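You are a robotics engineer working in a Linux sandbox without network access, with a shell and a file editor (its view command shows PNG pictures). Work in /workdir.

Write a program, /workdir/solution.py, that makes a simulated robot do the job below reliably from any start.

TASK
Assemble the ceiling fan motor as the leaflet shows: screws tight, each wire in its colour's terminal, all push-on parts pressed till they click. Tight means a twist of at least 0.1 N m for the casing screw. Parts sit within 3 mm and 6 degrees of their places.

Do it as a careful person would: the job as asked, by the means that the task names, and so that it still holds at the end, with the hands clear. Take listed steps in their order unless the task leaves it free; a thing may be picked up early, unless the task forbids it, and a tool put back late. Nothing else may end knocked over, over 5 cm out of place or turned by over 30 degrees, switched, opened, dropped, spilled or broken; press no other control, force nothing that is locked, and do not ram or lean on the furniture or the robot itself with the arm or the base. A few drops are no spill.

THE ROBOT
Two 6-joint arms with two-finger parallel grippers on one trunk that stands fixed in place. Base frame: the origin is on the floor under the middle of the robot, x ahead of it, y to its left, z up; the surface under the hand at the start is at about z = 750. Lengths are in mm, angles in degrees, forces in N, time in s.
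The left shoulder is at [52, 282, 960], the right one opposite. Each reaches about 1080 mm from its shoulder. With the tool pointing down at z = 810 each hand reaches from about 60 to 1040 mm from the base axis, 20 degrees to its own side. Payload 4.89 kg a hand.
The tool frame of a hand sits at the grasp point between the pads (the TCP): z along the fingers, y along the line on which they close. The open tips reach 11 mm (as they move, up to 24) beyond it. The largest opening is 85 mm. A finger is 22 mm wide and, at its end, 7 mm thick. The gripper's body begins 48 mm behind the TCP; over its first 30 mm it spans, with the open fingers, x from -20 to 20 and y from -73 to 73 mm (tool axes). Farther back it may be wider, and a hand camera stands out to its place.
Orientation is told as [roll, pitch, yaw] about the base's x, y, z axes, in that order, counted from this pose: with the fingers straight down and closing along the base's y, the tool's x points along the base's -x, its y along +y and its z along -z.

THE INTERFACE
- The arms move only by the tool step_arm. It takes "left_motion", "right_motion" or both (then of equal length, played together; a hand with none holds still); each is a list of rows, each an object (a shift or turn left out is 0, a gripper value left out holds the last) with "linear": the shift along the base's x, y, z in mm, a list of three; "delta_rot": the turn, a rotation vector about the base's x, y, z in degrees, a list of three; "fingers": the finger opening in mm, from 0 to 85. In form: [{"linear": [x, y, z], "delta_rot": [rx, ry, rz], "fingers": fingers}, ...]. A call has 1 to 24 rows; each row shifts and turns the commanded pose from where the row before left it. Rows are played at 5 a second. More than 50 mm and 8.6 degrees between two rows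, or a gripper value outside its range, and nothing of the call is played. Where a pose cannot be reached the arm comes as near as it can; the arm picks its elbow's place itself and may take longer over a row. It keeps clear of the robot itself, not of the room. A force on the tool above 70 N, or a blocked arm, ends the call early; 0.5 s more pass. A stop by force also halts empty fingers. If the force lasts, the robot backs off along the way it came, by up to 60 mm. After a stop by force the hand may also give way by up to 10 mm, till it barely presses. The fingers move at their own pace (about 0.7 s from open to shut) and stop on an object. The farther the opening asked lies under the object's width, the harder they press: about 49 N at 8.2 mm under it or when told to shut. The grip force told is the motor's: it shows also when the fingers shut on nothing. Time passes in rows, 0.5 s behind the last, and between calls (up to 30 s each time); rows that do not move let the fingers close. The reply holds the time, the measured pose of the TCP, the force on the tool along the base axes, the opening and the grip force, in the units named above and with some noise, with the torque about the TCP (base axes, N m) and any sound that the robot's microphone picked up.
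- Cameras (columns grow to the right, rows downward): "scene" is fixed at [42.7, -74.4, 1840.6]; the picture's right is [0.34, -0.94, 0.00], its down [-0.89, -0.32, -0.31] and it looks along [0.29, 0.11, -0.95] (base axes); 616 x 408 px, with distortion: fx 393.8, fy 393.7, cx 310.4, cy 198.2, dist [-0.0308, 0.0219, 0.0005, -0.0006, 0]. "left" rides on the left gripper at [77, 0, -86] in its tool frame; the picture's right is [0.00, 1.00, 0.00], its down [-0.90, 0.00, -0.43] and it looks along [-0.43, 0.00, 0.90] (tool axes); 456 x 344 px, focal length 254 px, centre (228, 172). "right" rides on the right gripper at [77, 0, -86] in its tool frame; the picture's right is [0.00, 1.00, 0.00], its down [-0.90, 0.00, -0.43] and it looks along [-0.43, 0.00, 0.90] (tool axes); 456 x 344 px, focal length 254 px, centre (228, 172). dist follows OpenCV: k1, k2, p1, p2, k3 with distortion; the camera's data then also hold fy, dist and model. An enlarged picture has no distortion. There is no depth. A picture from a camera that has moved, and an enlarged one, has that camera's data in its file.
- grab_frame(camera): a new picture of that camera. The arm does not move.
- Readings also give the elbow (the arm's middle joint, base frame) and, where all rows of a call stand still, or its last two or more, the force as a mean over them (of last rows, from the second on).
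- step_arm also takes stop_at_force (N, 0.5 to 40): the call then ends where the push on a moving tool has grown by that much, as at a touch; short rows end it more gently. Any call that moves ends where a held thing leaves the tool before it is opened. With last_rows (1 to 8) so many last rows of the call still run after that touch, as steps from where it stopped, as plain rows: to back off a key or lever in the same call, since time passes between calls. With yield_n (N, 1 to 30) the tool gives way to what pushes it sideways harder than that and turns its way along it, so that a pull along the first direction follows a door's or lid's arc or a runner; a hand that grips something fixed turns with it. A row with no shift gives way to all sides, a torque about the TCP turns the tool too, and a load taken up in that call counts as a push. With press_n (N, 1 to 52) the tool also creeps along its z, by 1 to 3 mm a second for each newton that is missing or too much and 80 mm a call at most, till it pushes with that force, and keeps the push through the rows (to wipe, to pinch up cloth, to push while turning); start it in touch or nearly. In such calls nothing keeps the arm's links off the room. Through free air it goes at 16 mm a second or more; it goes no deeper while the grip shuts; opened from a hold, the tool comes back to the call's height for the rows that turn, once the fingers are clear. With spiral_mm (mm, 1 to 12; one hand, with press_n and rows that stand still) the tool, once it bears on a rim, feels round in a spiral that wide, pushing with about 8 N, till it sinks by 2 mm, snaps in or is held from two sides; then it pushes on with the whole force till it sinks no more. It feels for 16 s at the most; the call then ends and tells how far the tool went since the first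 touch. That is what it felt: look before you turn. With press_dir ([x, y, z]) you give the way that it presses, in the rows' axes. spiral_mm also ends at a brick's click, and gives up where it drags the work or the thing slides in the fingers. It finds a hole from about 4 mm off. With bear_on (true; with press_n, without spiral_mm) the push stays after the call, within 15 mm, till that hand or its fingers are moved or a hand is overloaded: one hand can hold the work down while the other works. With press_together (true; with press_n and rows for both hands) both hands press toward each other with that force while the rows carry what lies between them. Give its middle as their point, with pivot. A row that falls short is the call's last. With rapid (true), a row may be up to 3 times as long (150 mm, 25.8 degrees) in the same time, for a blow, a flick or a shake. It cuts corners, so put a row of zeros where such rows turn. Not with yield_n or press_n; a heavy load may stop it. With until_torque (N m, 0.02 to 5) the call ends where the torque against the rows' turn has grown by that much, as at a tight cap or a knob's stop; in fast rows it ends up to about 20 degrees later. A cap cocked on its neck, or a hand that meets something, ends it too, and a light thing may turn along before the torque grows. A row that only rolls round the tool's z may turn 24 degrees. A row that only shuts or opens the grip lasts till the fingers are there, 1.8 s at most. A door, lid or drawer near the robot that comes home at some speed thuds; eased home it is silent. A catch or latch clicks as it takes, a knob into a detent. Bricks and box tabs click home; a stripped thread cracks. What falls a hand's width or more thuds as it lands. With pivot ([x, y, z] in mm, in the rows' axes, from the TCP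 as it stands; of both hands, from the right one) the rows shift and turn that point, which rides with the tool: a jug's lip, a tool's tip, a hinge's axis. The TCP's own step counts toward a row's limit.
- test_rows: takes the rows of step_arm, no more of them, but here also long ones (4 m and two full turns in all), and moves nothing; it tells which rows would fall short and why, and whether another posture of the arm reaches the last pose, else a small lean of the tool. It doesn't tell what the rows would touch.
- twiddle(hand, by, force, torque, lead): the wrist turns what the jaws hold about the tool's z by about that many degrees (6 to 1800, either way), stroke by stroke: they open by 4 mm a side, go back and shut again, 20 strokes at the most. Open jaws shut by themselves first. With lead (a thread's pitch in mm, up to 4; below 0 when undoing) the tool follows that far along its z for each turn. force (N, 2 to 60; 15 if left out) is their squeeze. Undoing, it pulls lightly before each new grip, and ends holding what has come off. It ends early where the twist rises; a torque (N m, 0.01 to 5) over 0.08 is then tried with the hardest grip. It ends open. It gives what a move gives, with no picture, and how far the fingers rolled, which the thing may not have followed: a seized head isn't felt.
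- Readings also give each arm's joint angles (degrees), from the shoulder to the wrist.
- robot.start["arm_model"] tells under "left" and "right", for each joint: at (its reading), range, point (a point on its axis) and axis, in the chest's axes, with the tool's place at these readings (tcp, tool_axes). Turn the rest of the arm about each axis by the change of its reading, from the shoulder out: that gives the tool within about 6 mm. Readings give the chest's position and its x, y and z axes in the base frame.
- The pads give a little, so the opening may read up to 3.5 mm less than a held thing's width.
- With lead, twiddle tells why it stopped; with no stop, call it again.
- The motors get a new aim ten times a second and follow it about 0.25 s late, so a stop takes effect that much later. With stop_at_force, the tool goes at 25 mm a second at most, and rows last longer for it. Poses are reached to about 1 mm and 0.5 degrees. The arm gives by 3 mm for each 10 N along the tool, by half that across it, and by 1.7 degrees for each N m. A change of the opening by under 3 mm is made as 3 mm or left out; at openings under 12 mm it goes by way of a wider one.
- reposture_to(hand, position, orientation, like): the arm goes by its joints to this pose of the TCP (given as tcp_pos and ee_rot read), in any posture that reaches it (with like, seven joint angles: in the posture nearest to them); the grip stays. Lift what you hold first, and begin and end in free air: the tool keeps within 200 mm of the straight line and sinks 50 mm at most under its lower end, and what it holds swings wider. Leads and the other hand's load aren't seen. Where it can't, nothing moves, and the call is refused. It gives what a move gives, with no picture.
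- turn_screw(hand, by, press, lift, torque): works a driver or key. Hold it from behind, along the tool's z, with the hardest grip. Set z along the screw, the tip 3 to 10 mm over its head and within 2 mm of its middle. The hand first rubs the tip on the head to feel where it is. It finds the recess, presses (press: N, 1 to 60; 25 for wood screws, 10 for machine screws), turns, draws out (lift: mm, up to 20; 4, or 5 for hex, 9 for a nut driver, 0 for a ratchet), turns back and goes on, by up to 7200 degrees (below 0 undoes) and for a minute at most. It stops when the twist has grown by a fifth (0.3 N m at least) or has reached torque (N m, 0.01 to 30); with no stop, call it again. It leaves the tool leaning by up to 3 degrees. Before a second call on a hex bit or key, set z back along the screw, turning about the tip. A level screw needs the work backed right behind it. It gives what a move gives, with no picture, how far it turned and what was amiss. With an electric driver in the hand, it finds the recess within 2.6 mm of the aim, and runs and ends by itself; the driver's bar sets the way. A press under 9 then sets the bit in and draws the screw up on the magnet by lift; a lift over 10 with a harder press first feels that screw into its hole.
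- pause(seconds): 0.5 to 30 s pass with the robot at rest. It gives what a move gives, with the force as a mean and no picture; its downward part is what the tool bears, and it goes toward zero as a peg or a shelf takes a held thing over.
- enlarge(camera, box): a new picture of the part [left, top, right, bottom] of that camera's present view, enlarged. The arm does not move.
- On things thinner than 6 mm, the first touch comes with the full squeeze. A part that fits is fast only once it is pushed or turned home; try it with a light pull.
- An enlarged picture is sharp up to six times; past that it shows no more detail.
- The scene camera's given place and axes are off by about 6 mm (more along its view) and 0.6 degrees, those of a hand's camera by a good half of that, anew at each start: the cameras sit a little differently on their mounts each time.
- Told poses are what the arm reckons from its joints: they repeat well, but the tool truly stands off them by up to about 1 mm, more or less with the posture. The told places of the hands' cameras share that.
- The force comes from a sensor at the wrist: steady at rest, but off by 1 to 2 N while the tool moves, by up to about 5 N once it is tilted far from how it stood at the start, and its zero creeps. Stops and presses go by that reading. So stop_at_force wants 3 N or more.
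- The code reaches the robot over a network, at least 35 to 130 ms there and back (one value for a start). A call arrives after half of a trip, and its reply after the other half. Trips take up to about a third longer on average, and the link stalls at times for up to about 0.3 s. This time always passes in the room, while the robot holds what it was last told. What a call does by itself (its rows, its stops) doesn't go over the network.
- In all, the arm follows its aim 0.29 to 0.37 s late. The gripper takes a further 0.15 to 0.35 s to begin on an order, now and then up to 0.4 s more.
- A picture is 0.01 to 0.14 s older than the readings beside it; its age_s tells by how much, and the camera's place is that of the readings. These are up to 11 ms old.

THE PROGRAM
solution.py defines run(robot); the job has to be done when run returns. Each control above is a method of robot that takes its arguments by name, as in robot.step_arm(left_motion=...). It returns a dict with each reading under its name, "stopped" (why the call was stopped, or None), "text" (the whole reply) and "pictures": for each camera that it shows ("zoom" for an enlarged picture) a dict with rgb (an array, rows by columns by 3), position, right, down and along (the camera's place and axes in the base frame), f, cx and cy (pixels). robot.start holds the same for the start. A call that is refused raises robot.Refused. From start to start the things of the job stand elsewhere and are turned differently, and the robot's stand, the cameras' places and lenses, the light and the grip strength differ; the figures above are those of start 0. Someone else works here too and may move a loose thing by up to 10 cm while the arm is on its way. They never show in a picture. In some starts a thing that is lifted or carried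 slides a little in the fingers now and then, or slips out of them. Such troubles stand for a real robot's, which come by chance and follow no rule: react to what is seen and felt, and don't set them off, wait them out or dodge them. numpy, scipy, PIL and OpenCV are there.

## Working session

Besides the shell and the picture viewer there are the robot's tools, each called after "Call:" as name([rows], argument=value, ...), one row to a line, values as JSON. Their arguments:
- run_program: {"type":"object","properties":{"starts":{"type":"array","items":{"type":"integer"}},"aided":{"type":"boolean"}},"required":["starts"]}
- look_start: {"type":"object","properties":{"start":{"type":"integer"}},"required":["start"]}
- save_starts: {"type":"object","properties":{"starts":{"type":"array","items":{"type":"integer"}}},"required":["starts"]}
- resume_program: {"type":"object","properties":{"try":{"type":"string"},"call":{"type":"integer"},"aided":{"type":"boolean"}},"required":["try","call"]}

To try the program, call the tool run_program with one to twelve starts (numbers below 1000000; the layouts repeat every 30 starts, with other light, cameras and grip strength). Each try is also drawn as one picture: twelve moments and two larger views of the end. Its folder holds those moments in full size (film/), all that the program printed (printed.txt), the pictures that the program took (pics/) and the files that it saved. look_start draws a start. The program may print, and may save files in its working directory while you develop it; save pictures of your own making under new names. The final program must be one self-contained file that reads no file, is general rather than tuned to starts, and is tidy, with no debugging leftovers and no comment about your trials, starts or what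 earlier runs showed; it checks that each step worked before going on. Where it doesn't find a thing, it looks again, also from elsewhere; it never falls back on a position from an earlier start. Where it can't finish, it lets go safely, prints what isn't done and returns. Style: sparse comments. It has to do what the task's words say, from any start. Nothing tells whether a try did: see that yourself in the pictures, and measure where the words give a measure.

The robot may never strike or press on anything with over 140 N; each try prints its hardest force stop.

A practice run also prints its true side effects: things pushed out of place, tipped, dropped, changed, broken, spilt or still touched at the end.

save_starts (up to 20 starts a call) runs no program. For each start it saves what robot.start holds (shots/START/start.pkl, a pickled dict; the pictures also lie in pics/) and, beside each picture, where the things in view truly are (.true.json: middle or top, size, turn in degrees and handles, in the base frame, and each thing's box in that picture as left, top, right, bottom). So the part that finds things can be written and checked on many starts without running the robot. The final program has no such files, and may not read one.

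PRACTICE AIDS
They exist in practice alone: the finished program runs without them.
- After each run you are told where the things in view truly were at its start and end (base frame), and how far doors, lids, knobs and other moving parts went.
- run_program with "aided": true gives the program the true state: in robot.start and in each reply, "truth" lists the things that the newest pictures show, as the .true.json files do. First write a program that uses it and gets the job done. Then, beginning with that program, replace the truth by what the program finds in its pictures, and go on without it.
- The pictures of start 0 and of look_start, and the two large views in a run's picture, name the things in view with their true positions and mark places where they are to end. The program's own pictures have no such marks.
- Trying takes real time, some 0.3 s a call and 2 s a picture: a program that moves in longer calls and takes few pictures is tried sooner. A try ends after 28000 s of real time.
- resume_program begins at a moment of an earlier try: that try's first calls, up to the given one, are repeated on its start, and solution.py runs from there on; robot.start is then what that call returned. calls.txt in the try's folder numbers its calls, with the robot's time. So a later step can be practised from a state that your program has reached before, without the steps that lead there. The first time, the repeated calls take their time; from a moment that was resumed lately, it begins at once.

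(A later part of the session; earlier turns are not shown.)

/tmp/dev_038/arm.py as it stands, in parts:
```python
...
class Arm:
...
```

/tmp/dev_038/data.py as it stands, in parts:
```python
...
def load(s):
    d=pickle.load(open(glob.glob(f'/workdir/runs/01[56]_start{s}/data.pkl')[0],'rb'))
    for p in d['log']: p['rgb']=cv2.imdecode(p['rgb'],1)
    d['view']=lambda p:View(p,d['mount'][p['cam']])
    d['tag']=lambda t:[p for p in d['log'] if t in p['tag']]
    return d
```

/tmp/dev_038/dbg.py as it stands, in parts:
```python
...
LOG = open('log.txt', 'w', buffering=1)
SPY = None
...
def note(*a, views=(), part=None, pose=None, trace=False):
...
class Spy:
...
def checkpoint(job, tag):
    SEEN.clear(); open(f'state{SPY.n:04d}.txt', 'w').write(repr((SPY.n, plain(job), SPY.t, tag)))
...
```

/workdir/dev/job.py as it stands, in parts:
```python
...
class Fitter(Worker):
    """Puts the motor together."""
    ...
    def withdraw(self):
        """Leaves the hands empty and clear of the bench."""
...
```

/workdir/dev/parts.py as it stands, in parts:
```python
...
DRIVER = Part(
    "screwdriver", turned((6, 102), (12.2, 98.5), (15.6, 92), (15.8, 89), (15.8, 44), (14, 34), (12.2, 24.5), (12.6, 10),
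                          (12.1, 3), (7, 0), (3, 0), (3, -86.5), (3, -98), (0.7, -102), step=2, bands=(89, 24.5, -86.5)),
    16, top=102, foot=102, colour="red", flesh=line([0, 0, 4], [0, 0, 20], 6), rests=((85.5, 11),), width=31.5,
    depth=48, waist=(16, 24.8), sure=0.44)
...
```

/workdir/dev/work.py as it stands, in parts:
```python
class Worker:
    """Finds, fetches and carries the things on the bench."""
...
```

```bash
cd /workdir && cat dev/dbg.py | sed -n 1,200p | cut -c1-220 | head -90; cat dev/build.py
```

```text
import pickle, time, base64, zlib
LOG = open('log.txt', 'w', buffering=1)
SPY = None
def fmt(x):
    if isinstance(x, Pose): return f"<{x.at[0]:.1f},{x.at[1]:.1f},{x.at[2]:.1f} t{x.tilt:.1f} b{bearing(x.axis):.0f} y{x.yaw:.1f}>"
    if isinstance(x, np.ndarray): return '[' + ','.join(f'{v:.1f}' for v in x.ravel()) + ']'
    if isinstance(x, (float, np.floating)): return f'{x:.2f}'
    if isinstance(x, (list, tuple)): return '(' + ' '.join(fmt(v) for v in x) + ')'
    return str(x)
def note(*a, views=(), part=None, pose=None, trace=False):
    if trace: import traceback; LOG.write(traceback.format_exc())
    LOG.write(f'#{SPY.n} t{SPY.t:.0f} ' + ' '.join(fmt(x) for x in a) + '\n')
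    pose = pose or next((x for x in a[::-1] if isinstance(x, Pose)), None)
    ims = []
    for v in views:
        im = np.clip(v.rgb, 0, 255).astype(np.uint8).copy()
        if part is not None and pose is not None:
            for u, w in v.project(pose.edges(part.shape(pose.local(v.eye)))[:, :3]):
                x, y = int(round(u)), int(round(w))
                if 0 <= x < im.shape[1] - 1 and 0 <= y < im.shape[0] - 1: im[y:y + 2, x:x + 2] = (0, 255, 0)
        cv2.putText(im, f'{SPY.n} {a[0]}', (3, 14), 0, 0.5, (255, 255, 0), 1)
        ims.append(im)
    for i, im in enumerate(ims): cv2.imwrite(f'v{SPY.n:04d}_{i}.jpg', im[..., ::-1])
    if views:
        pickle.dump(dict(what=a[0], part=part and part.name, pose=pose and (pose.at, pose.axes), truth=SPY.truth, views=[dict(rgb=cv2.imencode('.png', v.rgb.astype(np.uint8))[1], eye=v.eye, axes=v.axes, f=v.f, centre=v.c
        key = part and {'red bearing': 'red-sealed', 'blue bearing': 'blue-sealed', 'upper casing': 'upper', 'screw': 'casing screw', 'rubber cap': 'shaft cap', 'shaft': 'stator', 'screw hole': 'lower', 'screw head': 'ca
        for t in SPY.truth:
            if key and key in t['name']: LOG.write(f"   truth {t['name']} {t['centre']} z{t['foot_top_z']} tilt {t['tilt']} yaw {t['yaw']}\n".replace(', ', ',').replace('.0', ''))
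class Spy:
    def __init__(s, robot, n=0):
        global SPY
        SPY = s; s.robot = robot; s.start = robot.start; s.Refused = robot.Refused; s.truth = []; s.n = n; s.t = 0
    def __getattr__(s, name):
        def f(**k):
            r = getattr(s.robot, name)(**k); s.n += 1; s.t = r.get('t', s.t)
            if r.get('pictures'): s.truth = r.get('truth', [])
            if name == 'test_rows':
                if 'short' in r['text']: LOG.write(f"  {s.n} test {list(k)[0][0]} {r['text'][:150]}\n")
            elif name not in ('enlarge', 'grab_frame'):
                h = k.get('hand') or ('left' if 'left_motion' in k else 'right')
                rows = k.get(h + '_motion', [])
                extra = [l[:150] for l in r['text'].split('\n') if not l.startswith(('head pan', 'left_', 'right_', 'left joints', 'right joints', 'chest', 't:'))]
                opts = " ".join(f"{a}={b}" for a, b in k.items() if "motion" not in a and a not in ("hand", "pivot"))
                fin = ''.join(f" f={q['fingers']:.0f}" for q in rows if 'fingers' in q)
                LOG.write(f"  {s.n} {h[0].upper()}{len(rows) or name} {opts}{fin} p{r[h+'_tcp_pos']} r{r[h+'_ee_rot']} F{r[h+'_force']}{'T' + str(r[h+'_ft_torque']) if name == 'turn_screw' else ''} op{r[h+'_opening']} g{
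            return r
        return f
class _P(pickle.Pickler):
    def persistent_id(s, o):
        if isinstance(o, Part): return 'P' + o.name
        if isinstance(o, Link): return 'L'
    def reducer_override(s, o):
        return NotImplemented
def plain(o):
    if isinstance(o, Part): return ('Part', o.name)
    if isinstance(o, Link): return ('Link',)
    if isinstance(o, np.ndarray): return ('arr', o.tolist())
    if isinstance(o, (np.floating, np.integer, np.bool_)): return o.item()
    if isinstance(o, dict): return ('dict', [(plain(k), plain(v)) for k, v in o.items()])
    if isinstance(o, (list, tuple)): return ('list', [plain(v) for v in o])
    if hasattr(o, '__dict__'):
        if id(o) in SEEN: return ('ref', SEEN[id(o)])
        SEEN[id(o)] = len(SEEN)
        return ('obj', type(o).__name__, SEEN[id(o)], plain(vars(o)))
    return o
def unplain(o, link):
    if not isinstance(o, tuple): return o
    if o[0] == 'Part': return next(p for p in PARTS + [SHAFT_TOP, LOWER_CASING, SCREW_HOLE] if p.name == o[1])
    if o[0] == 'Link': return link
    if o[0] == 'arr': return np.array(o[1], float)
    if o[0] == 'dict': return {unplain(k, link): unplain(v, link) for k, v in o[1]}
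    if o[0] == 'list': return [unplain(v, link) for v in o[1]]
    if o[0] == 'ref': return SEEN[o[1]]
    x = SEEN[o[2]] = object.__new__(globals()[o[1]]); x.__dict__.update(unplain(o[3], link)); return x
SEEN = {}
def checkpoint(job, tag):
    SEEN.clear(); open(f'state{SPY.n:04d}.txt', 'w').write(repr((SPY.n, plain(job), SPY.t, tag)))
def restore(robot, state):
    SEEN.clear(); return unplain(state[1], Link(Spy(robot, state[0])))
def HOOK(*a): pass
import sys,glob
# build.py test.py [RUN_START:CALL ...]  -> solution.py
src=''.join(open(f'/workdir/dev/{f}.py').read() for f in ('core','parts','arm','setup','bench','work','job','dbg'))
src+='\nSTATES={}\n'
for a in sys.argv[2:]:
    run,call=a.split(':'); r,s=run.split('_')
    src+=f"STATES[{a!r}]={open(f'/workdir/runs/{int(r):03d}_start{s}/state{int(call):04d}.txt').read()}\n"
import pickle
src+='STARTS='+repr({s:pickle.load(open(f'/workdir/shots/{s}/start.pkl','rb'))['left_tcp_pos'] for s in range(20)})+'''
def which(robot): return min(STARTS,key=lambda s:np.linalg.norm(np.subtract(STARTS[s],robot.start['left_tcp_pos'])))
'''
src+=open('/workdir/dev/'+sys.argv[1]).read()
compile(src,'solution.py','exec')
open('/workdir/solution.py','w').write(src)
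```

```bash
cd /workdir && cat > dev/x10.py <<'EOF'


def run(robot):
    j = Fitter(Spy(robot))
    rng = np.random.default_rng(int(robot.start['pictures']['scene']['rgb'].sum()) + SALT)
    armed = {'step': False, 'now': False}
    pick0, play0 = Worker.pick, Arm.play
    def pick(self, arm, thing, grasp):
        pick0(self, arm, thing, grasp)
        armed['now'], armed['step'] = armed['step'], False
    def play(self, rows, **options):
        if not (armed['now'] and self.load and len(rows) >= 6):
            return play0(self, rows, **options)
        armed['now'] = False
        k = min(len(rows), int(rng.integers(3, 10)))
        rows = [dict(r) for r in rows[:k]]
        rows[k - 3]['fingers'] = max(13, self.opening + 8)
        note('DROP', self.load.part.name, k)
        play0(self, rows, **options)
        play0(self, [{'fingers': max(13, self.opening + 8)}] + [{}] * 3)
        if self.load.part.depth > 20: play0(self, [{'linear': [0, 0, 15]}] * 2)
        play0(self, [{'fingers': 0}])
        return {'stopped': 'dropped'}
    Worker.pick, Arm.play = pick, play
    steps = j.steps()
    steps[10:13] = [('driver', j.persist, j.hold, DRIVER)]
    for i, (name, step, *arguments) in enumerate(steps):
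        try:
            armed['step'] = name != 'putting the screwdriver back' and (name != 'screw' or i == 8)
            note('STEP', i, name); step(*arguments); checkpoint(j, i + 1)
        except Exception as e:
            note('FAILED', repr(e), trace=not isinstance(e, Stuck)); print('FAILED', i, name, repr(e))
            armed['step'] = armed['now'] = False
            j.withdraw()
            j.link.robot.grab_frame(camera='scene')
            for t in SPY.truth: LOG.write(f"   truth {t['name']} {t['centre']} z{t['foot_top_z']} tilt {t['tilt']} yaw {t['yaw']}\n")
            if name in ('stator', 'upper casing', 'terminal holder'): break
    note('DONE')
    j.withdraw()
SALT = 0
EOF
python3 dev/build.py x10.py
```

```text
(no output)
```

Call:
run_program(starts=[150,152,153,154,158,160,161,162,167,169], aided=true)

```text
start 150: the program ran to its end; ended at 2338 s after 1433 calls; force stops 0; side effects: none; picture: runs/039_start150/film.png
truly, at the start (base frame, mm): fan rotor middle [524.0, -105.0, 773.0], turned -90.0 degrees; wound stator middle [339.0, -105.0, 828.0], turned -177.0 degrees; brass spacer middle [264.0, 418.0, 770.0], turned 114.0 degrees; upper fan casing middle [512.0, 459.0, 784.0], turned 163.0 degrees; stop collar middle [314.0, 260.0, 775.0], turned -90.0 degrees; red-sealed bearing middle [314.0, 455.0, 775.0], turned -90.0 degrees; blue-sealed bearing middle [314.0, 385.0, 775.0], turned -90.0 degrees; casing screw middle [360.0, 352.0, 766.0], turned -37.0 degrees; casing screw middle [489.0, 263.0, 766.0], turned -8.0 degrees; casing screw middle [249.0, -75.0, 754.0], turned -107.0 degrees; nylon terminal holder middle [280.0, 50.0, 771.0], turned -142.0 degrees; running capacitor middle [295.0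, -254.0, 775.0], turned -116.0 degrees; red wire tail middle [474.0, -220.0, 798.0], turned -90.0 degrees; blue wire tail middle [384.0, -220.0, 798.0], turned -90.0 degrees; black wire tail middle [429.0, -220.0, 798.0], turned -90.0 degrees; rubber shaft cap middle [601.0, -279.0, 770.0], turned 44.0 degrees
truly, at the end (base frame, mm): wound stator middle [464.0, 110.0, 829.0], turned -176.0 degrees; upper fan casing middle [464.0, 110.0, 811.0], turned 150.0 degrees; stop collar middle [464.0, 110.0, 842.0], turned -93.0 degrees; blue-sealed bearing middle [464.0, 110.0, 831.0], turned -90.0 degrees; casing screw middle [551.0, 110.0, 796.0], turned -108.0 degrees; casing screw middle [421.0, 185.0, 796.0], turned 138.0 degrees; casing screw middle [421.0, 35.0, 796.0], turned -100.0 degrees; nylon terminal holder middle [464.0, 117.0, 856.0], turned -90.0 degrees; running capacitor middle [465.0, 143.0, 873.0], turned 164.0 degrees; red wire tail middle [449.0, 79.0, 887.0], turned -105.0 degrees; blue wire tail middle [465.0, 79.0, 887.0], turned -46.0 degrees; black wire tail middle [481.0, 79.0, 887.0], turned -40.0 degrees; rubber shaft cap middle [464.0, 110.0, 886.0], turned 157.0 degrees

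start 152: the program ran to its end; ended at 2620 s after 1803 calls; force stops 2, the hardest at 73 N; side effects: fan capacitor on the floor; picture: runs/039_start152/film.png
truly, at the start (base frame, mm): fan rotor middle [524.0, -205.0, 773.0], turned -90.0 degrees; wound stator middle [354.0, -195.0, 828.0], turned -70.0 degrees; brass spacer middle [260.0, 155.0, 770.0], turned 28.0 degrees; upper fan casing middle [489.0, 285.0, 784.0], turned -65.0 degrees; stop collar middle [314.0, 160.0, 775.0], turned -90.0 degrees; red-sealed bearing middle [314.0, 355.0, 775.0], turned -90.0 degrees; blue-sealed bearing middle [314.0, 285.0, 775.0], turned -90.0 degrees; casing screw middle [266.0, 248.0, 766.0], turned -11.0 degrees; casing screw middle [278.0, 350.0, 766.0], turned 27.0 degrees; casing screw middle [341.0, 103.0, 766.0], turned 93.0 degrees; nylon terminal holder middle [308.0, -25.0, 771.0], turned -1.0 degrees; running capacitor middle [264.0, -301.0, 775.0], turned -100.0 degrees; red wire tail middle [474.0, -320.0, 798.0], turned -90.0 degrees; blue wire tail middle [384.0, -320.0, 798.0], turned -90.0 degrees; black wire tail middle [429.0, -320.0, 798.0], turned -90.0 degrees; rubber shaft cap middle [618.0, -374.0, 770.0], turned -145.0 degrees
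truly, at the end (base frame, mm): fan rotor middle [593.0, -219.0, 780.0], turned -80.0 degrees; wound stator middle [550.0, -41.0, 829.0], turned -62.0 degrees; upper fan casing middle [551.0, -41.0, 811.0], turned -75.0 degrees; stop collar middle [516.0, -30.0, 824.0], turned -66.0 degrees; blue-sealed bearing middle [587.0, 168.0, 767.0], turned -90.0 degrees; casing screw middle [348.0, 181.0, 764.0], turned -94.0 degrees; casing screw middle [614.0, -216.0, 766.0], turned 11.0 degrees; nylon terminal holder middle [520.0, -32.0, 842.0], turned -93.0 degrees; red wire tail middle [552.0, -371.0, 798.0], turned -91.0 degrees; blue wire tail middle [462.0, -370.0, 798.0], turned -91.0 degrees; black wire tail middle [507.0, -370.0, 798.0], turned -91.0 degrees; rubber shaft cap middle [695.0, -426.0, 770.0], turned -146.0 degrees
FAILED 2 rotor Stuck('the rotor is not to be found')
FAILED 6 blue bearing Stuck('the shaft is not where it should be')
FAILED 8 screw Stuck('the fingers missed the screw')
FAILED 9 screw Stuck('the screw hole is not where it should be')
FAILED 14 terminal holder Stuck('the terminal holder is not to be found')

start 153: the program ran to its end; ended at 1675 s after 1057 calls; force stops 0; side effects: none; picture: runs/039_start153/film.png
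truly, at the start (base frame, mm): fan rotor middle [624.0, -255.0, 773.0], turned -90.0 degrees; wound stator middle [454.0, -245.0, 828.0], turned -70.0 degrees; brass spacer middle [473.0, 131.0, 770.0], turned 174.0 degrees; upper fan casing middle [618.0, 313.0, 784.0], turned -174.0 degrees; stop collar middle [414.0, 110.0, 775.0], turned -90.0 degrees; red-sealed bearing middle [414.0, 305.0, 775.0], turned -90.0 degrees; blue-sealed bearing middle [414.0, 235.0, 775.0], turned -90.0 degrees; casing screw middle [337.0, 149.0, 754.0], turned 159.0 degrees; casing screw middle [589.0, 143.0, 766.0], turned 1.0 degrees; casing screw middle [339.0, 92.0, 754.0], turned 136.0 degrees; nylon terminal holder middle [399.0, -29.0, 771.0], turned -47.0 degrees; running capacitor middle [381.0, -439.0, 775.0], turned -26.0 degrees; red wire tail middle [574.0, -370.0, 798.0], turned -90.0 degrees; blue wire tail middle [484.0, -370.0, 798.0], turned -90.0 degrees; black wire tail middle [529.0, -370.0, 798.0], turned -90.0 degrees; rubber shaft cap middle [724.0, -391.0, 770.0], turned 170.0 degrees
truly, at the end (base frame, mm): wound stator middle [564.0, -39.0, 829.0], turned -70.0 degrees; upper fan casing middle [564.0, -39.0, 811.0], turned 150.0 degrees; stop collar middle [564.0, -39.0, 841.0], turned -33.0 degrees; blue-sealed bearing middle [564.0, -39.0, 831.0], turned -91.0 degrees; casing screw middle [520.0, -115.0, 796.0], turned 128.0 degrees; casing screw middle [520.0, 36.0, 796.0], turned 96.0 degrees; nylon terminal holder middle [424.0, -37.0, 771.0], turned -95.0 degrees; running capacitor middle [381.0, -439.0, 775.0], turned -26.0 degrees; red wire tail middle [574.0, -370.0, 798.0], turned -90.0 degrees; blue wire tail middle [484.0, -370.0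, 798.0], turned -90.0 degrees; black wire tail middle [529.0, -370.0, 798.0], turned -90.0 degrees; rubber shaft cap middle [724.0, -391.0, 770.0], turned 170.0 degrees
FAILED 14 terminal holder Stuck('the terminal holder is not to be found')

start 154: the program ran to its end; ended at 2820 s after 1732 calls; force stops 0; side effects: none; picture: runs/039_start154/film.png
truly, at the start (base frame, mm): fan rotor middle [574.0, -155.0, 773.0], turned -90.0 degrees; wound stator middle [404.0, -145.0, 828.0], turned -70.0 degrees; brass spacer middle [336.0, 275.0, 770.0], turned -177.0 degrees; upper fan casing middle [545.0, 441.0, 784.0], turned 20.0 degrees; stop collar middle [364.0, 210.0, 775.0], turned -90.0 degrees; red-sealed bearing middle [364.0, 405.0, 775.0], turned -90.0 degrees; blue-sealed bearing middle [364.0, 335.0, 775.0], turned -90.0 degrees; casing screw middle [526.0, 231.0, 766.0], turned 44.0 degrees; casing screw middle [324.0, 369.0, 766.0], turned 76.0 degrees; casing screw middle [326.0, 98.0, 766.0], turned -169.0 degrees; nylon terminal holder middle [353.0, -8.0, 771.0], turned -78.0 degrees; running capacitor middle [347.0, -330.0, 775.0], turned -153.0 degrees; red wire tail middle [524.0, -270.0, 798.0], turned -90.0 degrees; blue wire tail middle [434.0, -270.0, 798.0], turned -90.0 degrees; black wire tail middle [479.0, -270.0, 798.0], turned -90.0 degrees; rubber shaft cap middle [616.0, -323.0, 770.0], turned -128.0 degrees
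truly, at the end (base frame, mm): fan rotor middle [443.0, -174.0, 783.0], turned -160.0 degrees; wound stator middle [485.0, 72.0, 829.0], turned 102.0 degrees; upper fan casing middle [485.0, 72.0, 811.0], turned 24.0 degrees; stop collar middle [485.0, 72.0, 842.0], turned -42.0 degrees; blue-sealed bearing middle [485.0, 72.0, 831.0], turned -96.0 degrees; casing screw middle [448.0, 151.0, 796.0], turned 21.0 degrees; casing screw middle [434.0, 1.0, 796.0], turned 40.0 degrees; casing screw middle [571.0, 64.0, 796.0], turned -104.0 degrees; nylon terminal holder middle [485.0, 79.0, 856.0], turned -90.0 degrees; running capacitor middle [485.0, 105.0, 873.0], turned 148.0 degrees; red wire tail middle [525.0, -87.0, 766.0], turned -104.0 degrees; blue wire tail middle [485.0, 41.0, 887.0], turned 99.0 degrees; black wire tail middle [431.0, -254.0, 798.0], turned -93.0 degrees; rubber shaft cap middle [485.0, 72.0, 886.0], turned -120.0 degrees
FAILED 2 rotor Stuck('there is no way to grip the rotor')
FAILED 17 red wire Stuck('the terminal holder is not seen clearly')
FAILED 19 black wire Stuck('a finger met something beside the black wire')

start 158: the program ran to its end; ended at 1576 s after 1076 calls; force stops 0; side effects: none; picture: runs/039_start158/film.png
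truly, at the start (base frame, mm): fan rotor middle [524.0, -205.0, 773.0], turned -90.0 degrees; wound stator middle [354.0, -195.0, 828.0], turned -70.0 degrees; brass spacer middle [264.0, 369.0, 770.0], turned -60.0 degrees; upper fan casing middle [489.0, 285.0, 784.0], turned -65.0 degrees; stop collar middle [314.0, 160.0, 775.0], turned -90.0 degrees; red-sealed bearing middle [314.0, 355.0, 775.0], turned -90.0 degrees; blue-sealed bearing middle [314.0, 285.0, 775.0], turned -90.0 degrees; casing screw middle [233.0, -80.0, 754.0], turned 175.0 degrees; casing screw middle [237.0, 209.0, 754.0], turned 142.0 degrees; casing screw middle [236.0, -226.0, 754.0], turned 162.0 degrees; nylon terminal holder middle [303.0, -58.0, 771.0], turned -78.0 degrees; running capacitor middle [344.0, -306.0, 775.0], turned -106.0 degrees; red wire tail middle [474.0, -320.0, 798.0], turned -90.0 degrees; blue wire tail middle [384.0, -320.0, 798.0], turned -90.0 degrees; black wire tail middle [429.0, -320.0, 798.0], turned -90.0 degrees; rubber shaft cap middle [600.0, -360.0, 770.0], turned 8.0 degrees
truly, at the end (base frame, mm): wound stator middle [464.0, 10.0, 827.0], turned -70.0 degrees; upper fan casing middle [465.0, 10.0, 811.0], turned -90.0 degrees; stop collar middle [465.0, 11.0, 841.0], turned -90.0 degrees; red-sealed bearing middle [321.0, 332.0, 777.0], turned -159.0 degrees; blue-sealed bearing middle [465.0, 10.0, 831.0], turned 2.0 degrees; casing screw middle [421.0, -65.0, 796.0], turned -32.0 degrees; casing screw middle [420.0, 86.0, 796.0], turned 40.0 degrees; casing screw middle [551.0, 10.0, 796.0], turned -106.0 degrees; nylon terminal holder middle [353.0, -37.0, 780.0], turned -80.0 degrees; running capacitor middle [344.0, -306.0,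 775.0], turned -106.0 degrees; red wire tail middle [474.0, -320.0, 798.0], turned -90.0 degrees; blue wire tail middle [384.0, -320.0, 798.0], turned -90.0 degrees; black wire tail middle [429.0, -320.0, 798.0], turned -90.0 degrees; rubber shaft cap middle [600.0, -360.0, 770.0], turned 8.0 degrees
FAILED 1 red bearing Stuck('the red bearing is not to be found')
FAILED 14 terminal holder Stuck('a finger met something beside the terminal holder')

start 160: the program ran to its end; ended at 2731 s after 1759 calls; force stops 0; side effects: none; picture: runs/039_start160/film.png
truly, at the start (base frame, mm): fan rotor middle [474.0, -255.0, 773.0], turned -90.0 degrees; wound stator middle [304.0, -245.0, 828.0], turned -70.0 degrees; brass spacer middle [278.0, 377.0, 770.0], turned 4.0 degrees; upper fan casing middle [441.0, 293.0, 784.0], turned -159.0 degrees; stop collar middle [264.0, 110.0, 775.0], turned -90.0 degrees; red-sealed bearing middle [264.0, 305.0, 775.0], turned -90.0 degrees; blue-sealed bearing middle [264.0, 235.0, 775.0], turned -90.0 degrees; nylon terminal holder middle [253.0, -108.0, 771.0], turned -78.0 degrees; running capacitor middle [232.0, -390.0, 775.0], turned -56.0 degrees; red wire tail middle [424.0, -370.0, 798.0], turned -90.0 degrees; blue wire tail middle [334.0, -370.0, 798.0], turned -90.0 degrees; rubber shaft cap middle [552.0, -403.0, 770.0], turned 45.0 degrees; fan leaflet middle [723.0, -46.0, 883.0], turned -98.0 degrees; red screwdriver middle [379.0, -445.0, 777.0], turned -180.0 degrees; lower fan casing middle [414.0, -40.0, 777.0], turned -90.0 degrees; fan job board middle [394.0, -40.0, 763.0], turned -90.0 degrees
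truly, at the end (base frame, mm): wound stator middle [414.0, -39.0, 829.0], turned -35.0 degrees; upper fan casing middle [414.0, -39.0, 811.0], turned -90.0 degrees; stop collar middle [370.0, 4.0, 824.0], turned -90.0 degrees; blue-sealed bearing middle [414.0, -39.0, 831.0], turned -90.0 degrees; casing screw middle [371.0, -115.0, 796.0], turned -1.0 degrees; casing screw middle [371.0, 36.0, 796.0], turned 26.0 degrees; casing screw middle [501.0, -40.0, 796.0], turned -96.0 degrees; nylon terminal holder middle [414.0, -32.0, 846.0], turned -89.0 degrees; running capacitor middle [414.0, -5.0, 862.0], turned 102.0 degrees; red wire tail middle [399.0, -70.0, 877.0], turned -94.0 degrees; blue wire tail middle [415.0, -70.0, 877.0], turned -94.0 degrees; black wire tail middle [431.0, -69.0, 877.0], turned -78.0 degrees; rubber shaft cap middle [414.0, -39.0, 886.0], turned -135.0 degrees
FAILED 13 stop collar Stuck('the stop collar is not to be found')

start 161: the program ran to its end; ended at 1794 s after 1145 calls; force stops 0; side effects: none; picture: runs/039_start161/film.png
truly, at the start (base frame, mm): fan rotor middle [624.0, -255.0, 773.0], turned -90.0 degrees; wound stator middle [454.0, -245.0, 828.0], turned -70.0 degrees; brass spacer middle [368.0, 381.0, 770.0], turned 82.0 degrees; upper fan casing middle [589.0, 235.0, 784.0], turned -65.0 degrees; stop collar middle [414.0, 110.0, 775.0], turned -90.0 degrees; red-sealed bearing middle [414.0, 305.0, 775.0], turned -90.0 degrees; blue-sealed bearing middle [414.0, 235.0, 775.0], turned -90.0 degrees; casing screw middle [368.0, -29.0, 766.0], turned 29.0 degrees; casing screw middle [352.0, 196.0, 754.0], turned 138.0 degrees; casing screw middle [345.0, -243.0, 754.0],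 turned -158.0 degrees; nylon terminal holder middle [403.0, -108.0, 771.0], turned -78.0 degrees; running capacitor middle [435.0, -351.0, 775.0], turned -149.0 degrees; red wire tail middle [574.0, -370.0, 798.0], turned -90.0 degrees; blue wire tail middle [484.0, -370.0, 798.0], turned -90.0 degrees; black wire tail middle [529.0, -370.0, 798.0], turned -90.0 degrees; rubber shaft cap middle [725.0, -364.0, 770.0], turned -8.0 degrees
truly, at the end (base frame, mm): fan rotor middle [612.0, -209.0, 780.0], turned -83.0 degrees; wound stator middle [565.0, -41.0, 829.0], turned -56.0 degrees; upper fan casing middle [565.0, -41.0, 811.0], turned -90.0 degrees; stop collar middle [566.0, -41.0, 841.0], turned -48.0 degrees; blue-sealed bearing middle [565.0, -41.0, 831.0], turned -90.0 degrees; casing screw middle [652.0, -40.0, 796.0], turned -110.0 degrees; casing screw middle [523.0, -117.0, 796.0], turned 158.0 degrees; casing screw middle [521.0, 34.0, 796.0], turned -110.0 degrees; nylon terminal holder middle [419.0, -90.0, 771.0], turned -59.0 degrees; running capacitor middle [435.0, -351.0, 775.0], turned -149.0 degrees; red wire tail middle [574.0, -370.0, 798.0], turned -90.0 degrees; blue wire tail middle [484.0, -370.0, 798.0], turned -90.0 degrees; black wire tail middle [529.0, -370.0, 798.0], turned -90.0 degrees; rubber shaft cap middle [725.0, -364.0, 770.0], turned -8.0 degrees
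FAILED 2 rotor Stuck('the left arm fell short')
FAILED 14 terminal holder Stuck('the terminal holder is not to be found')

start 162: the program ran to its end; ended at 2105 s after 1847 calls; force stops 8, the hardest at 108 N; side effects: none; picture: runs/039_start162/film.png
truly, at the start (base frame, mm): fan rotor middle [502.0, -259.0, 773.0], turned 10.0 degrees; wound stator middle [285.0, -248.0, 824.0], turned -159.0 degrees; upper fan casing middle [493.0, 286.0, 784.0], turned -102.0 degrees; stop collar middle [314.0, 110.0, 775.0], turned -90.0 degrees; red-sealed bearing middle [314.0, 305.0, 775.0], turned -90.0 degrees; blue-sealed bearing middle [314.0, 235.0, 775.0], turned -90.0 degrees; casing screw middle [343.0, 18.0, 766.0], turned -84.0 degrees; casing screw middle [372.0, 75.0, 766.0], turned 169.0 degrees; nylon terminal holder middle [303.0, -108.0, 771.0], turned -78.0 degrees; running capacitor middle [276.0, -359.0, 776.0], turned 28.0 degrees; red wire tail middle [474.0, -370.0, 798.0], turned -90.0 degrees; blue wire tail middle [384.0, -370.0, 798.0], turned -90.0 degrees; black wire tail middle [429.0, -370.0, 798.0], turned -90.0 degrees; rubber shaft cap middle [611.0, -108.0, 770.0], turned -159.0 degrees; fan leaflet middle [769.0, -72.0, 883.0], turned -94.0 degrees; lower fan casing middle [464.0, -40.0, 777.0], turned -90.0 degrees
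truly, at the end (base frame, mm): fan rotor middle [376.0, -193.0, 785.0], turned -22.0 degrees; wound stator middle [250.0, 306.0, 810.0], turned -15.0 degrees; upper fan casing middle [268.0, 304.0, 780.0], turned 73.0 degrees; stop collar middle [234.0, -35.0, 775.0], turned -92.0 degrees; red-sealed bearing middle [376.0, -194.0, 772.0], turned -89.0 degrees; blue-sealed bearing middle [276.0, 301.0, 761.0], turned 33.0 degrees; casing screw middle [182.0, 131.0, 50.0], turned -32.0 degrees; casing screw middle [259.0, -128.0, 766.0], turned -86.0 degrees; casing screw middle [290.0, -73.0, 766.0], turned 167.0 degrees; nylon terminal holder middle [214.0, -253.0, 771.0], turned -80.0 degrees; red wire tail middle [376.0, -521.0, 798.0], turned -92.0 degrees; blue wire tail middle [286.0, -518.0, 798.0], turned -92.0 degrees; black wire tail middle [331.0, -519.0, 798.0], turned -92.0 degrees; rubber shaft cap middle [522.0, -264.0, 770.0], turned -158.0 degrees
FAILED 6 blue bearing Stuck('the left arm was stopped on its way')
FAILED 7 screw Stuck('the screw hole is not where it should be')
FAILED 8 screw Stuck('the screw hole is not where it should be')
FAILED 9 screw Stuck('the screw hole is not where it should be')
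FAILED 12 finding how the motor stands Stuck('the shaft is not where it should be')
FAILED 13 stop collar Stuck('the shaft is not where it should be')
FAILED 14 terminal holder Stuck('the shaft is not where it should be')

start 167: the program ran to its end; ended at 467 s after 377 calls; force stops 0; side effects: none; picture: runs/039_start167/film.png
truly, at the start (base frame, mm): fan rotor middle [474.0, -205.0, 773.0], turned -90.0 degrees; wound stator middle [304.0, -195.0, 828.0], turned -70.0 degrees; brass spacer middle [188.0, 381.0, 761.0], turned -89.0 degrees; upper fan casing middle [494.0, 355.0, 784.0], turned -8.0 degrees; stop collar middle [264.0, 160.0, 775.0], turned -90.0 degrees; red-sealed bearing middle [264.0, 355.0, 775.0], turned -90.0 degrees; blue-sealed bearing middle [264.0, 285.0, 775.0], turned -90.0 degrees; casing screw middle [281.0, 197.0, 766.0], turned 94.0 degrees; casing screw middle [192.0, 177.0, 754.0], turned 45.0 degrees; casing screw middle [261.0, 128.0, 766.0], turned -139.0 degrees; nylon terminal holder middle [246.0, -39.0, 771.0], turned 146.0 degrees; running capacitor middle [241.0, -329.0, 776.0], turned 3.0 degrees; red wire tail middle [424.0, -320.0, 798.0], turned -90.0 degrees; blue wire tail middle [334.0, -320.0, 798.0], turned -90.0 degrees; black wire tail middle [379.0, -320.0, 798.0], turned -90.0 degrees; rubber shaft cap middle [522.0, -406.0, 770.0], turned -86.0 degrees
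truly, at the end (base frame, mm): fan rotor middle [414.0, 12.0, 785.0], turned -52.0 degrees; wound stator middle [425.0, 15.0, 833.0], turned -54.0 degrees; brass spacer middle [188.0, 381.0, 761.0], turned -89.0 degrees; upper fan casing middle [494.0, 355.0, 784.0], turned -8.0 degrees; stop collar middle [264.0, 160.0, 775.0], turned -90.0 degrees; red-sealed bearing middle [414.0, 12.0, 772.0], turned 1.0 degrees; blue-sealed bearing middle [264.0, 285.0, 775.0], turned -90.0 degrees; casing screw middle [281.0, 197.0, 766.0], turned 94.0 degrees; casing screw middle [192.0, 177.0, 754.0], turned 45.0 degrees; casing screw middle [261.0, 128.0, 766.0], turned -139.0 degrees; nylon terminal holder middle [246.0, -39.0, 771.0], turned 146.0 degrees; running capacitor middle [241.0, -329.0, 776.0], turned 3.0 degrees; red wire tail middle [424.0, -320.0, 798.0], turned -90.0 degrees; blue wire tail middle [334.0, -320.0, 798.0], turned -90.0 degrees; black wire tail middle [379.0, -320.0, 798.0], turned -90.0 degrees; rubber shaft cap middle [522.0, -406.0, 770.0], turned -86.0 degrees
FAILED 3 stator Stuck('the red bearing is not where it should be')

start 169: the program ran to its end; ended at 2948 s after 1777 calls; force stops 0; side effects: none; picture: runs/039_start169/film.png
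truly, at the start (base frame, mm): fan rotor middle [581.0, -180.0, 773.0], turned -179.0 degrees; wound stator middle [404.0, -195.0, 828.0], turned -70.0 degrees; brass spacer middle [316.0, 219.0, 770.0], turned -65.0 degrees; upper fan casing middle [539.0, 285.0, 784.0], turned -65.0 degrees; stop collar middle [364.0, 160.0, 775.0], turned -90.0 degrees; red-sealed bearing middle [364.0, 355.0, 775.0], turned -90.0 degrees; blue-sealed bearing middle [364.0, 285.0, 775.0], turned -90.0 degrees; running capacitor middle [343.0, -333.0, 775.0], turned -130.0 degrees; red wire tail middle [524.0, -320.0, 798.0], turned -90.0 degrees; blue wire tail middle [434.0, -320.0, 798.0], turned -90.0 degrees; black wire tail middle [479.0, -320.0, 798.0], turned -90.0 degrees; rubber shaft cap middle [666.0, -334.0, 770.0], turned -92.0 degrees; fan leaflet middle [814.0, 112.0, 883.0], turned -95.0 degrees; red screwdriver middle [479.0, -395.0, 777.0], turned -180.0 degrees; lower fan casing middle [514.0, 10.0, 777.0], turned -90.0 degrees; fan job board middle [494.0, 10.0, 763.0], turned -90.0 degrees
truly, at the end (base frame, mm): fan rotor middle [524.0, -167.0, 773.0], turned -113.0 degrees; wound stator middle [514.0, 8.0, 829.0], turned -117.0 degrees; upper fan casing middle [513.0, 8.0, 811.0], turned -89.0 degrees; stop collar middle [513.0, 8.0, 842.0], turned -136.0 degrees; blue-sealed bearing middle [513.0, 8.0, 831.0], turned -91.0 degrees; casing screw middle [544.0, -220.0, 772.0], turned 172.0 degrees; casing screw middle [468.0, 83.0, 796.0], turned 137.0 degrees; casing screw middle [600.0, 10.0, 796.0], turned -123.0 degrees; nylon terminal holder middle [513.0, 15.0, 856.0], turned -90.0 degrees; running capacitor middle [614.0, -148.0, 776.0],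 turned 0.0 degrees; red wire tail middle [498.0, -22.0, 887.0], turned 15.0 degrees; blue wire tail middle [514.0, -22.0, 887.0], turned -90.0 degrees; black wire tail middle [530.0, -22.0, 887.0], turned -91.0 degrees; rubber shaft cap middle [514.0, 8.0, 886.0], turned -13.0 degrees
FAILED 2 rotor Stuck('the rotor is not to be found')
FAILED 9 screw Stuck('a finger met something beside the screw')
FAILED 16 capacitor Stuck('a finger met something beside the capacitor')
```

```bash
cd /workdir; for s in 150 152 153 154 158 160 161 162 167 169; do echo "== $s drops $(grep -c DROP runs/039_start$s/log.txt)"; grep -E "TROUBLE|FAILED|NOT HOME| board " runs/039_start$s/log.txt | grep -v "slipped out" | sed -E 's/ t[0-9]+ / /; s/TROUBLE //' | awk '{k=$0; sub(/^#[0-9]+ /,"",k); if(k==p){n++} else {if(p!="")print f, (n>1?"x"n:""); f=$0; n=1; p=k}} END{print f,(n>1?"x"n:"")}' | cut -c1-110 | head -14; done
```

```text
== 150 drops 15
#1300 Miss('the black wire did not change hands') x2
== 152 drops 10
#286 FAILED Stuck('the rotor is not to be found') 
#357 Miss('the stator does not go in') 
#518 Miss('the upper casing does not go in') 
#560 NOT HOME <461.7,17.4,797.4 t0.6 b-40 y0.0> 
#667 Miss('the blue bearing does not go in') 
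#685 Miss('the shaft is not where it should be') x2
#701 board [16.5,-12.0,0.0] 0.68 
#730 Miss('the blue bearing does not go in') 
#736 Miss('the shaft is not where it should be') 
#766 Miss('the blue bearing does not go in') 
#775 board [-10.5,-30.0,0.0] 0.61 
#805 Trouble('the left arm fell short') 
#829 Miss('the shaft is not where it should be') 
#829 FAILED Stuck('the shaft is not where it should be') 
== 153 drops 10
#708 Trouble('the left arm was stopped on its way') x4
#1052 FAILED Stuck('the terminal holder is not to be found') 
== 154 drops 14
#229 Trouble('there is no way to grip the rotor') x8
#386 FAILED Stuck('there is no way to grip the rotor') 
#670 Miss('the screw hole is not where it should be') 
#1201 Trouble('a finger met something beside the red wire') x2
#1242 Trouble('the right arm was stopped on its way') 
#1244 Trouble('the right arm fell short') x2
#1270 Miss('the terminal holder is not seen clearly') x3
#1306 FAILED Stuck('the terminal holder is not seen clearly') 
#1326 Miss('the terminal holder is not seen clearly') x3
#1367 board [-33.0,12.0,0.0] 0.52 
#1409 Trouble('a finger met something beside the blue wire') 
#1488 Trouble('a finger met something beside the black wire') x9
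#1626 FAILED Stuck('a finger met something beside the black wire') 
== 158 drops 10
#205 FAILED Stuck('the red bearing is not to be found') 
#547 Trouble('the fingers missed the blue bearing') 
#950 Trouble('a finger met something beside the terminal holder') x8
#1071 FAILED Stuck('a finger met something beside the terminal holder') 
== 160 drops 15
#1127 FAILED Stuck('the stop collar is not to be found') 
#1396 Miss('the red wire does not go in') x3
#1437 board [0.0,0.0,0.0] 0.62 
#1524 Trouble('a finger met something beside the blue wire') 
== 161 drops 10
#223 Trouble('the left arm fell short') x8
#298 FAILED Stuck('the left arm fell short') 
#367 Miss('the stator does not go in') x2
#556 Miss('the upper casing does not go in') 
#768 Trouble('a finger met something beside the screw') 
#1140 FAILED Stuck('the terminal holder is not to be found') 
== 162 drops 7
#264 Trouble('a finger met something beside the stator') x3
#657 Trouble('the left arm was stopped on its way') x2
#676 NOT HOME <466.6,-39.9,842.5 t0.0 b0 y0.1> 
#704 Miss('the shaft is not where it should be') x3
#743 Trouble('the left arm was stopped on its way') x6
#753 FAILED Stuck('the left arm was stopped on its way') 
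#776 Miss('the screw hole is not where it should be') x3
#818 board [-48.0,-120.0,0.0] 0.13 
#836 Miss('the screw hole is not where it should be') x3
#878 board [-79.5,-102.0,0.0] 0.13 
#896 Miss('the screw hole is not where it should be') x3
#934 FAILED Stuck('the screw hole is not where it should be') 
#956 Miss('the screw hole is not where it should be') x3
#998 board [-48.0,-120.0,0.0] 0.13 
== 167 drops 3
#240 Miss('the red bearing is not where it should be') x3
#280 board [0.0,3.0,0.0] 0.86 
#297 Miss('the red bearing is not where it should be') x3
#337 board [0.0,3.0,0.0] 0.86 
#354 Miss('the red bearing is not where it should be') x2
#372 FAILED Stuck('the red bearing is not where it should be') 
== 169 drops 15
#345 FAILED Stuck('the rotor is not to be found') 
#415 Miss('the stator does not go in') x3
#462 board [-1.5,-3.0,0.0] 0.73 
#491 Miss('the stator does not go in') x3
#539 board [-1.5,-3.0,0.0] 0.75 
#980 Trouble('a finger met something beside the screw') x8
#1095 FAILED Stuck('a finger met something beside the screw') 
#1360 Trouble('a finger met something beside the capacitor') x8
#1495 FAILED Stuck('a finger met something beside the capacitor') 
```

```bash
cd /workdir && wc -l dev/*.py | tail -60 && ls runs | tail -12
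```

```text
    82 dev/dbg.py
    15 dev/e1.py
    33 dev/e2.py
    53 dev/e3.py
    12 dev/e4.py
    77 dev/e5.py
     8 dev/e6.py
    36 dev/e7.py
     8 dev/final.py
    80 dev/geo.py
    19 dev/insp.py
   476 dev/job.py
    35 dev/lib0.py
    14 dev/main.py
    10 dev/mv.py
   246 dev/parts.py
    48 dev/setup.py
     6 dev/sub.py
    26 dev/t1.py
    10 dev/t10.py
    21 dev/t11.py
    11 dev/t12.py
    31 dev/t13.py
    22 dev/t14.py
    22 dev/t15.py
    21 dev/t16.py
    11 dev/t17.py
    15 dev/t18.py
    18 dev/t19.py
    31 dev/t2.py
    12 dev/t20.py
    16 dev/t21.py
    27 dev/t22.py
    13 dev/t23.py
    13 dev/t24.py
    14 dev/t25.py
    14 dev/t26.py
    17 dev/t27.py
    21 dev/t28.py
     9 dev/t3.py
    20 dev/t4.py
    18 dev/t5.py
    19 dev/t6.py
    23 dev/t7.py
    23 dev/t8.py
    18 dev/t9.py
    30 dev/util.py
    10 dev/vv.py
   371 dev/work.py
    45 dev/x1.py
    40 dev/x10.py
    53 dev/x2.py
    40 dev/x3.py
    30 dev/x4.py
    24 dev/x5.py
    17 dev/x6.py
    12 dev/x7.py
    23 dev/x8.py
    21 dev/x9.py
  3378 total
038_start138
038_start139
039_start150
039_start152
039_start153
039_start154
039_start158
039_start160
039_start161
039_start162
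039_start167
039_start169
```

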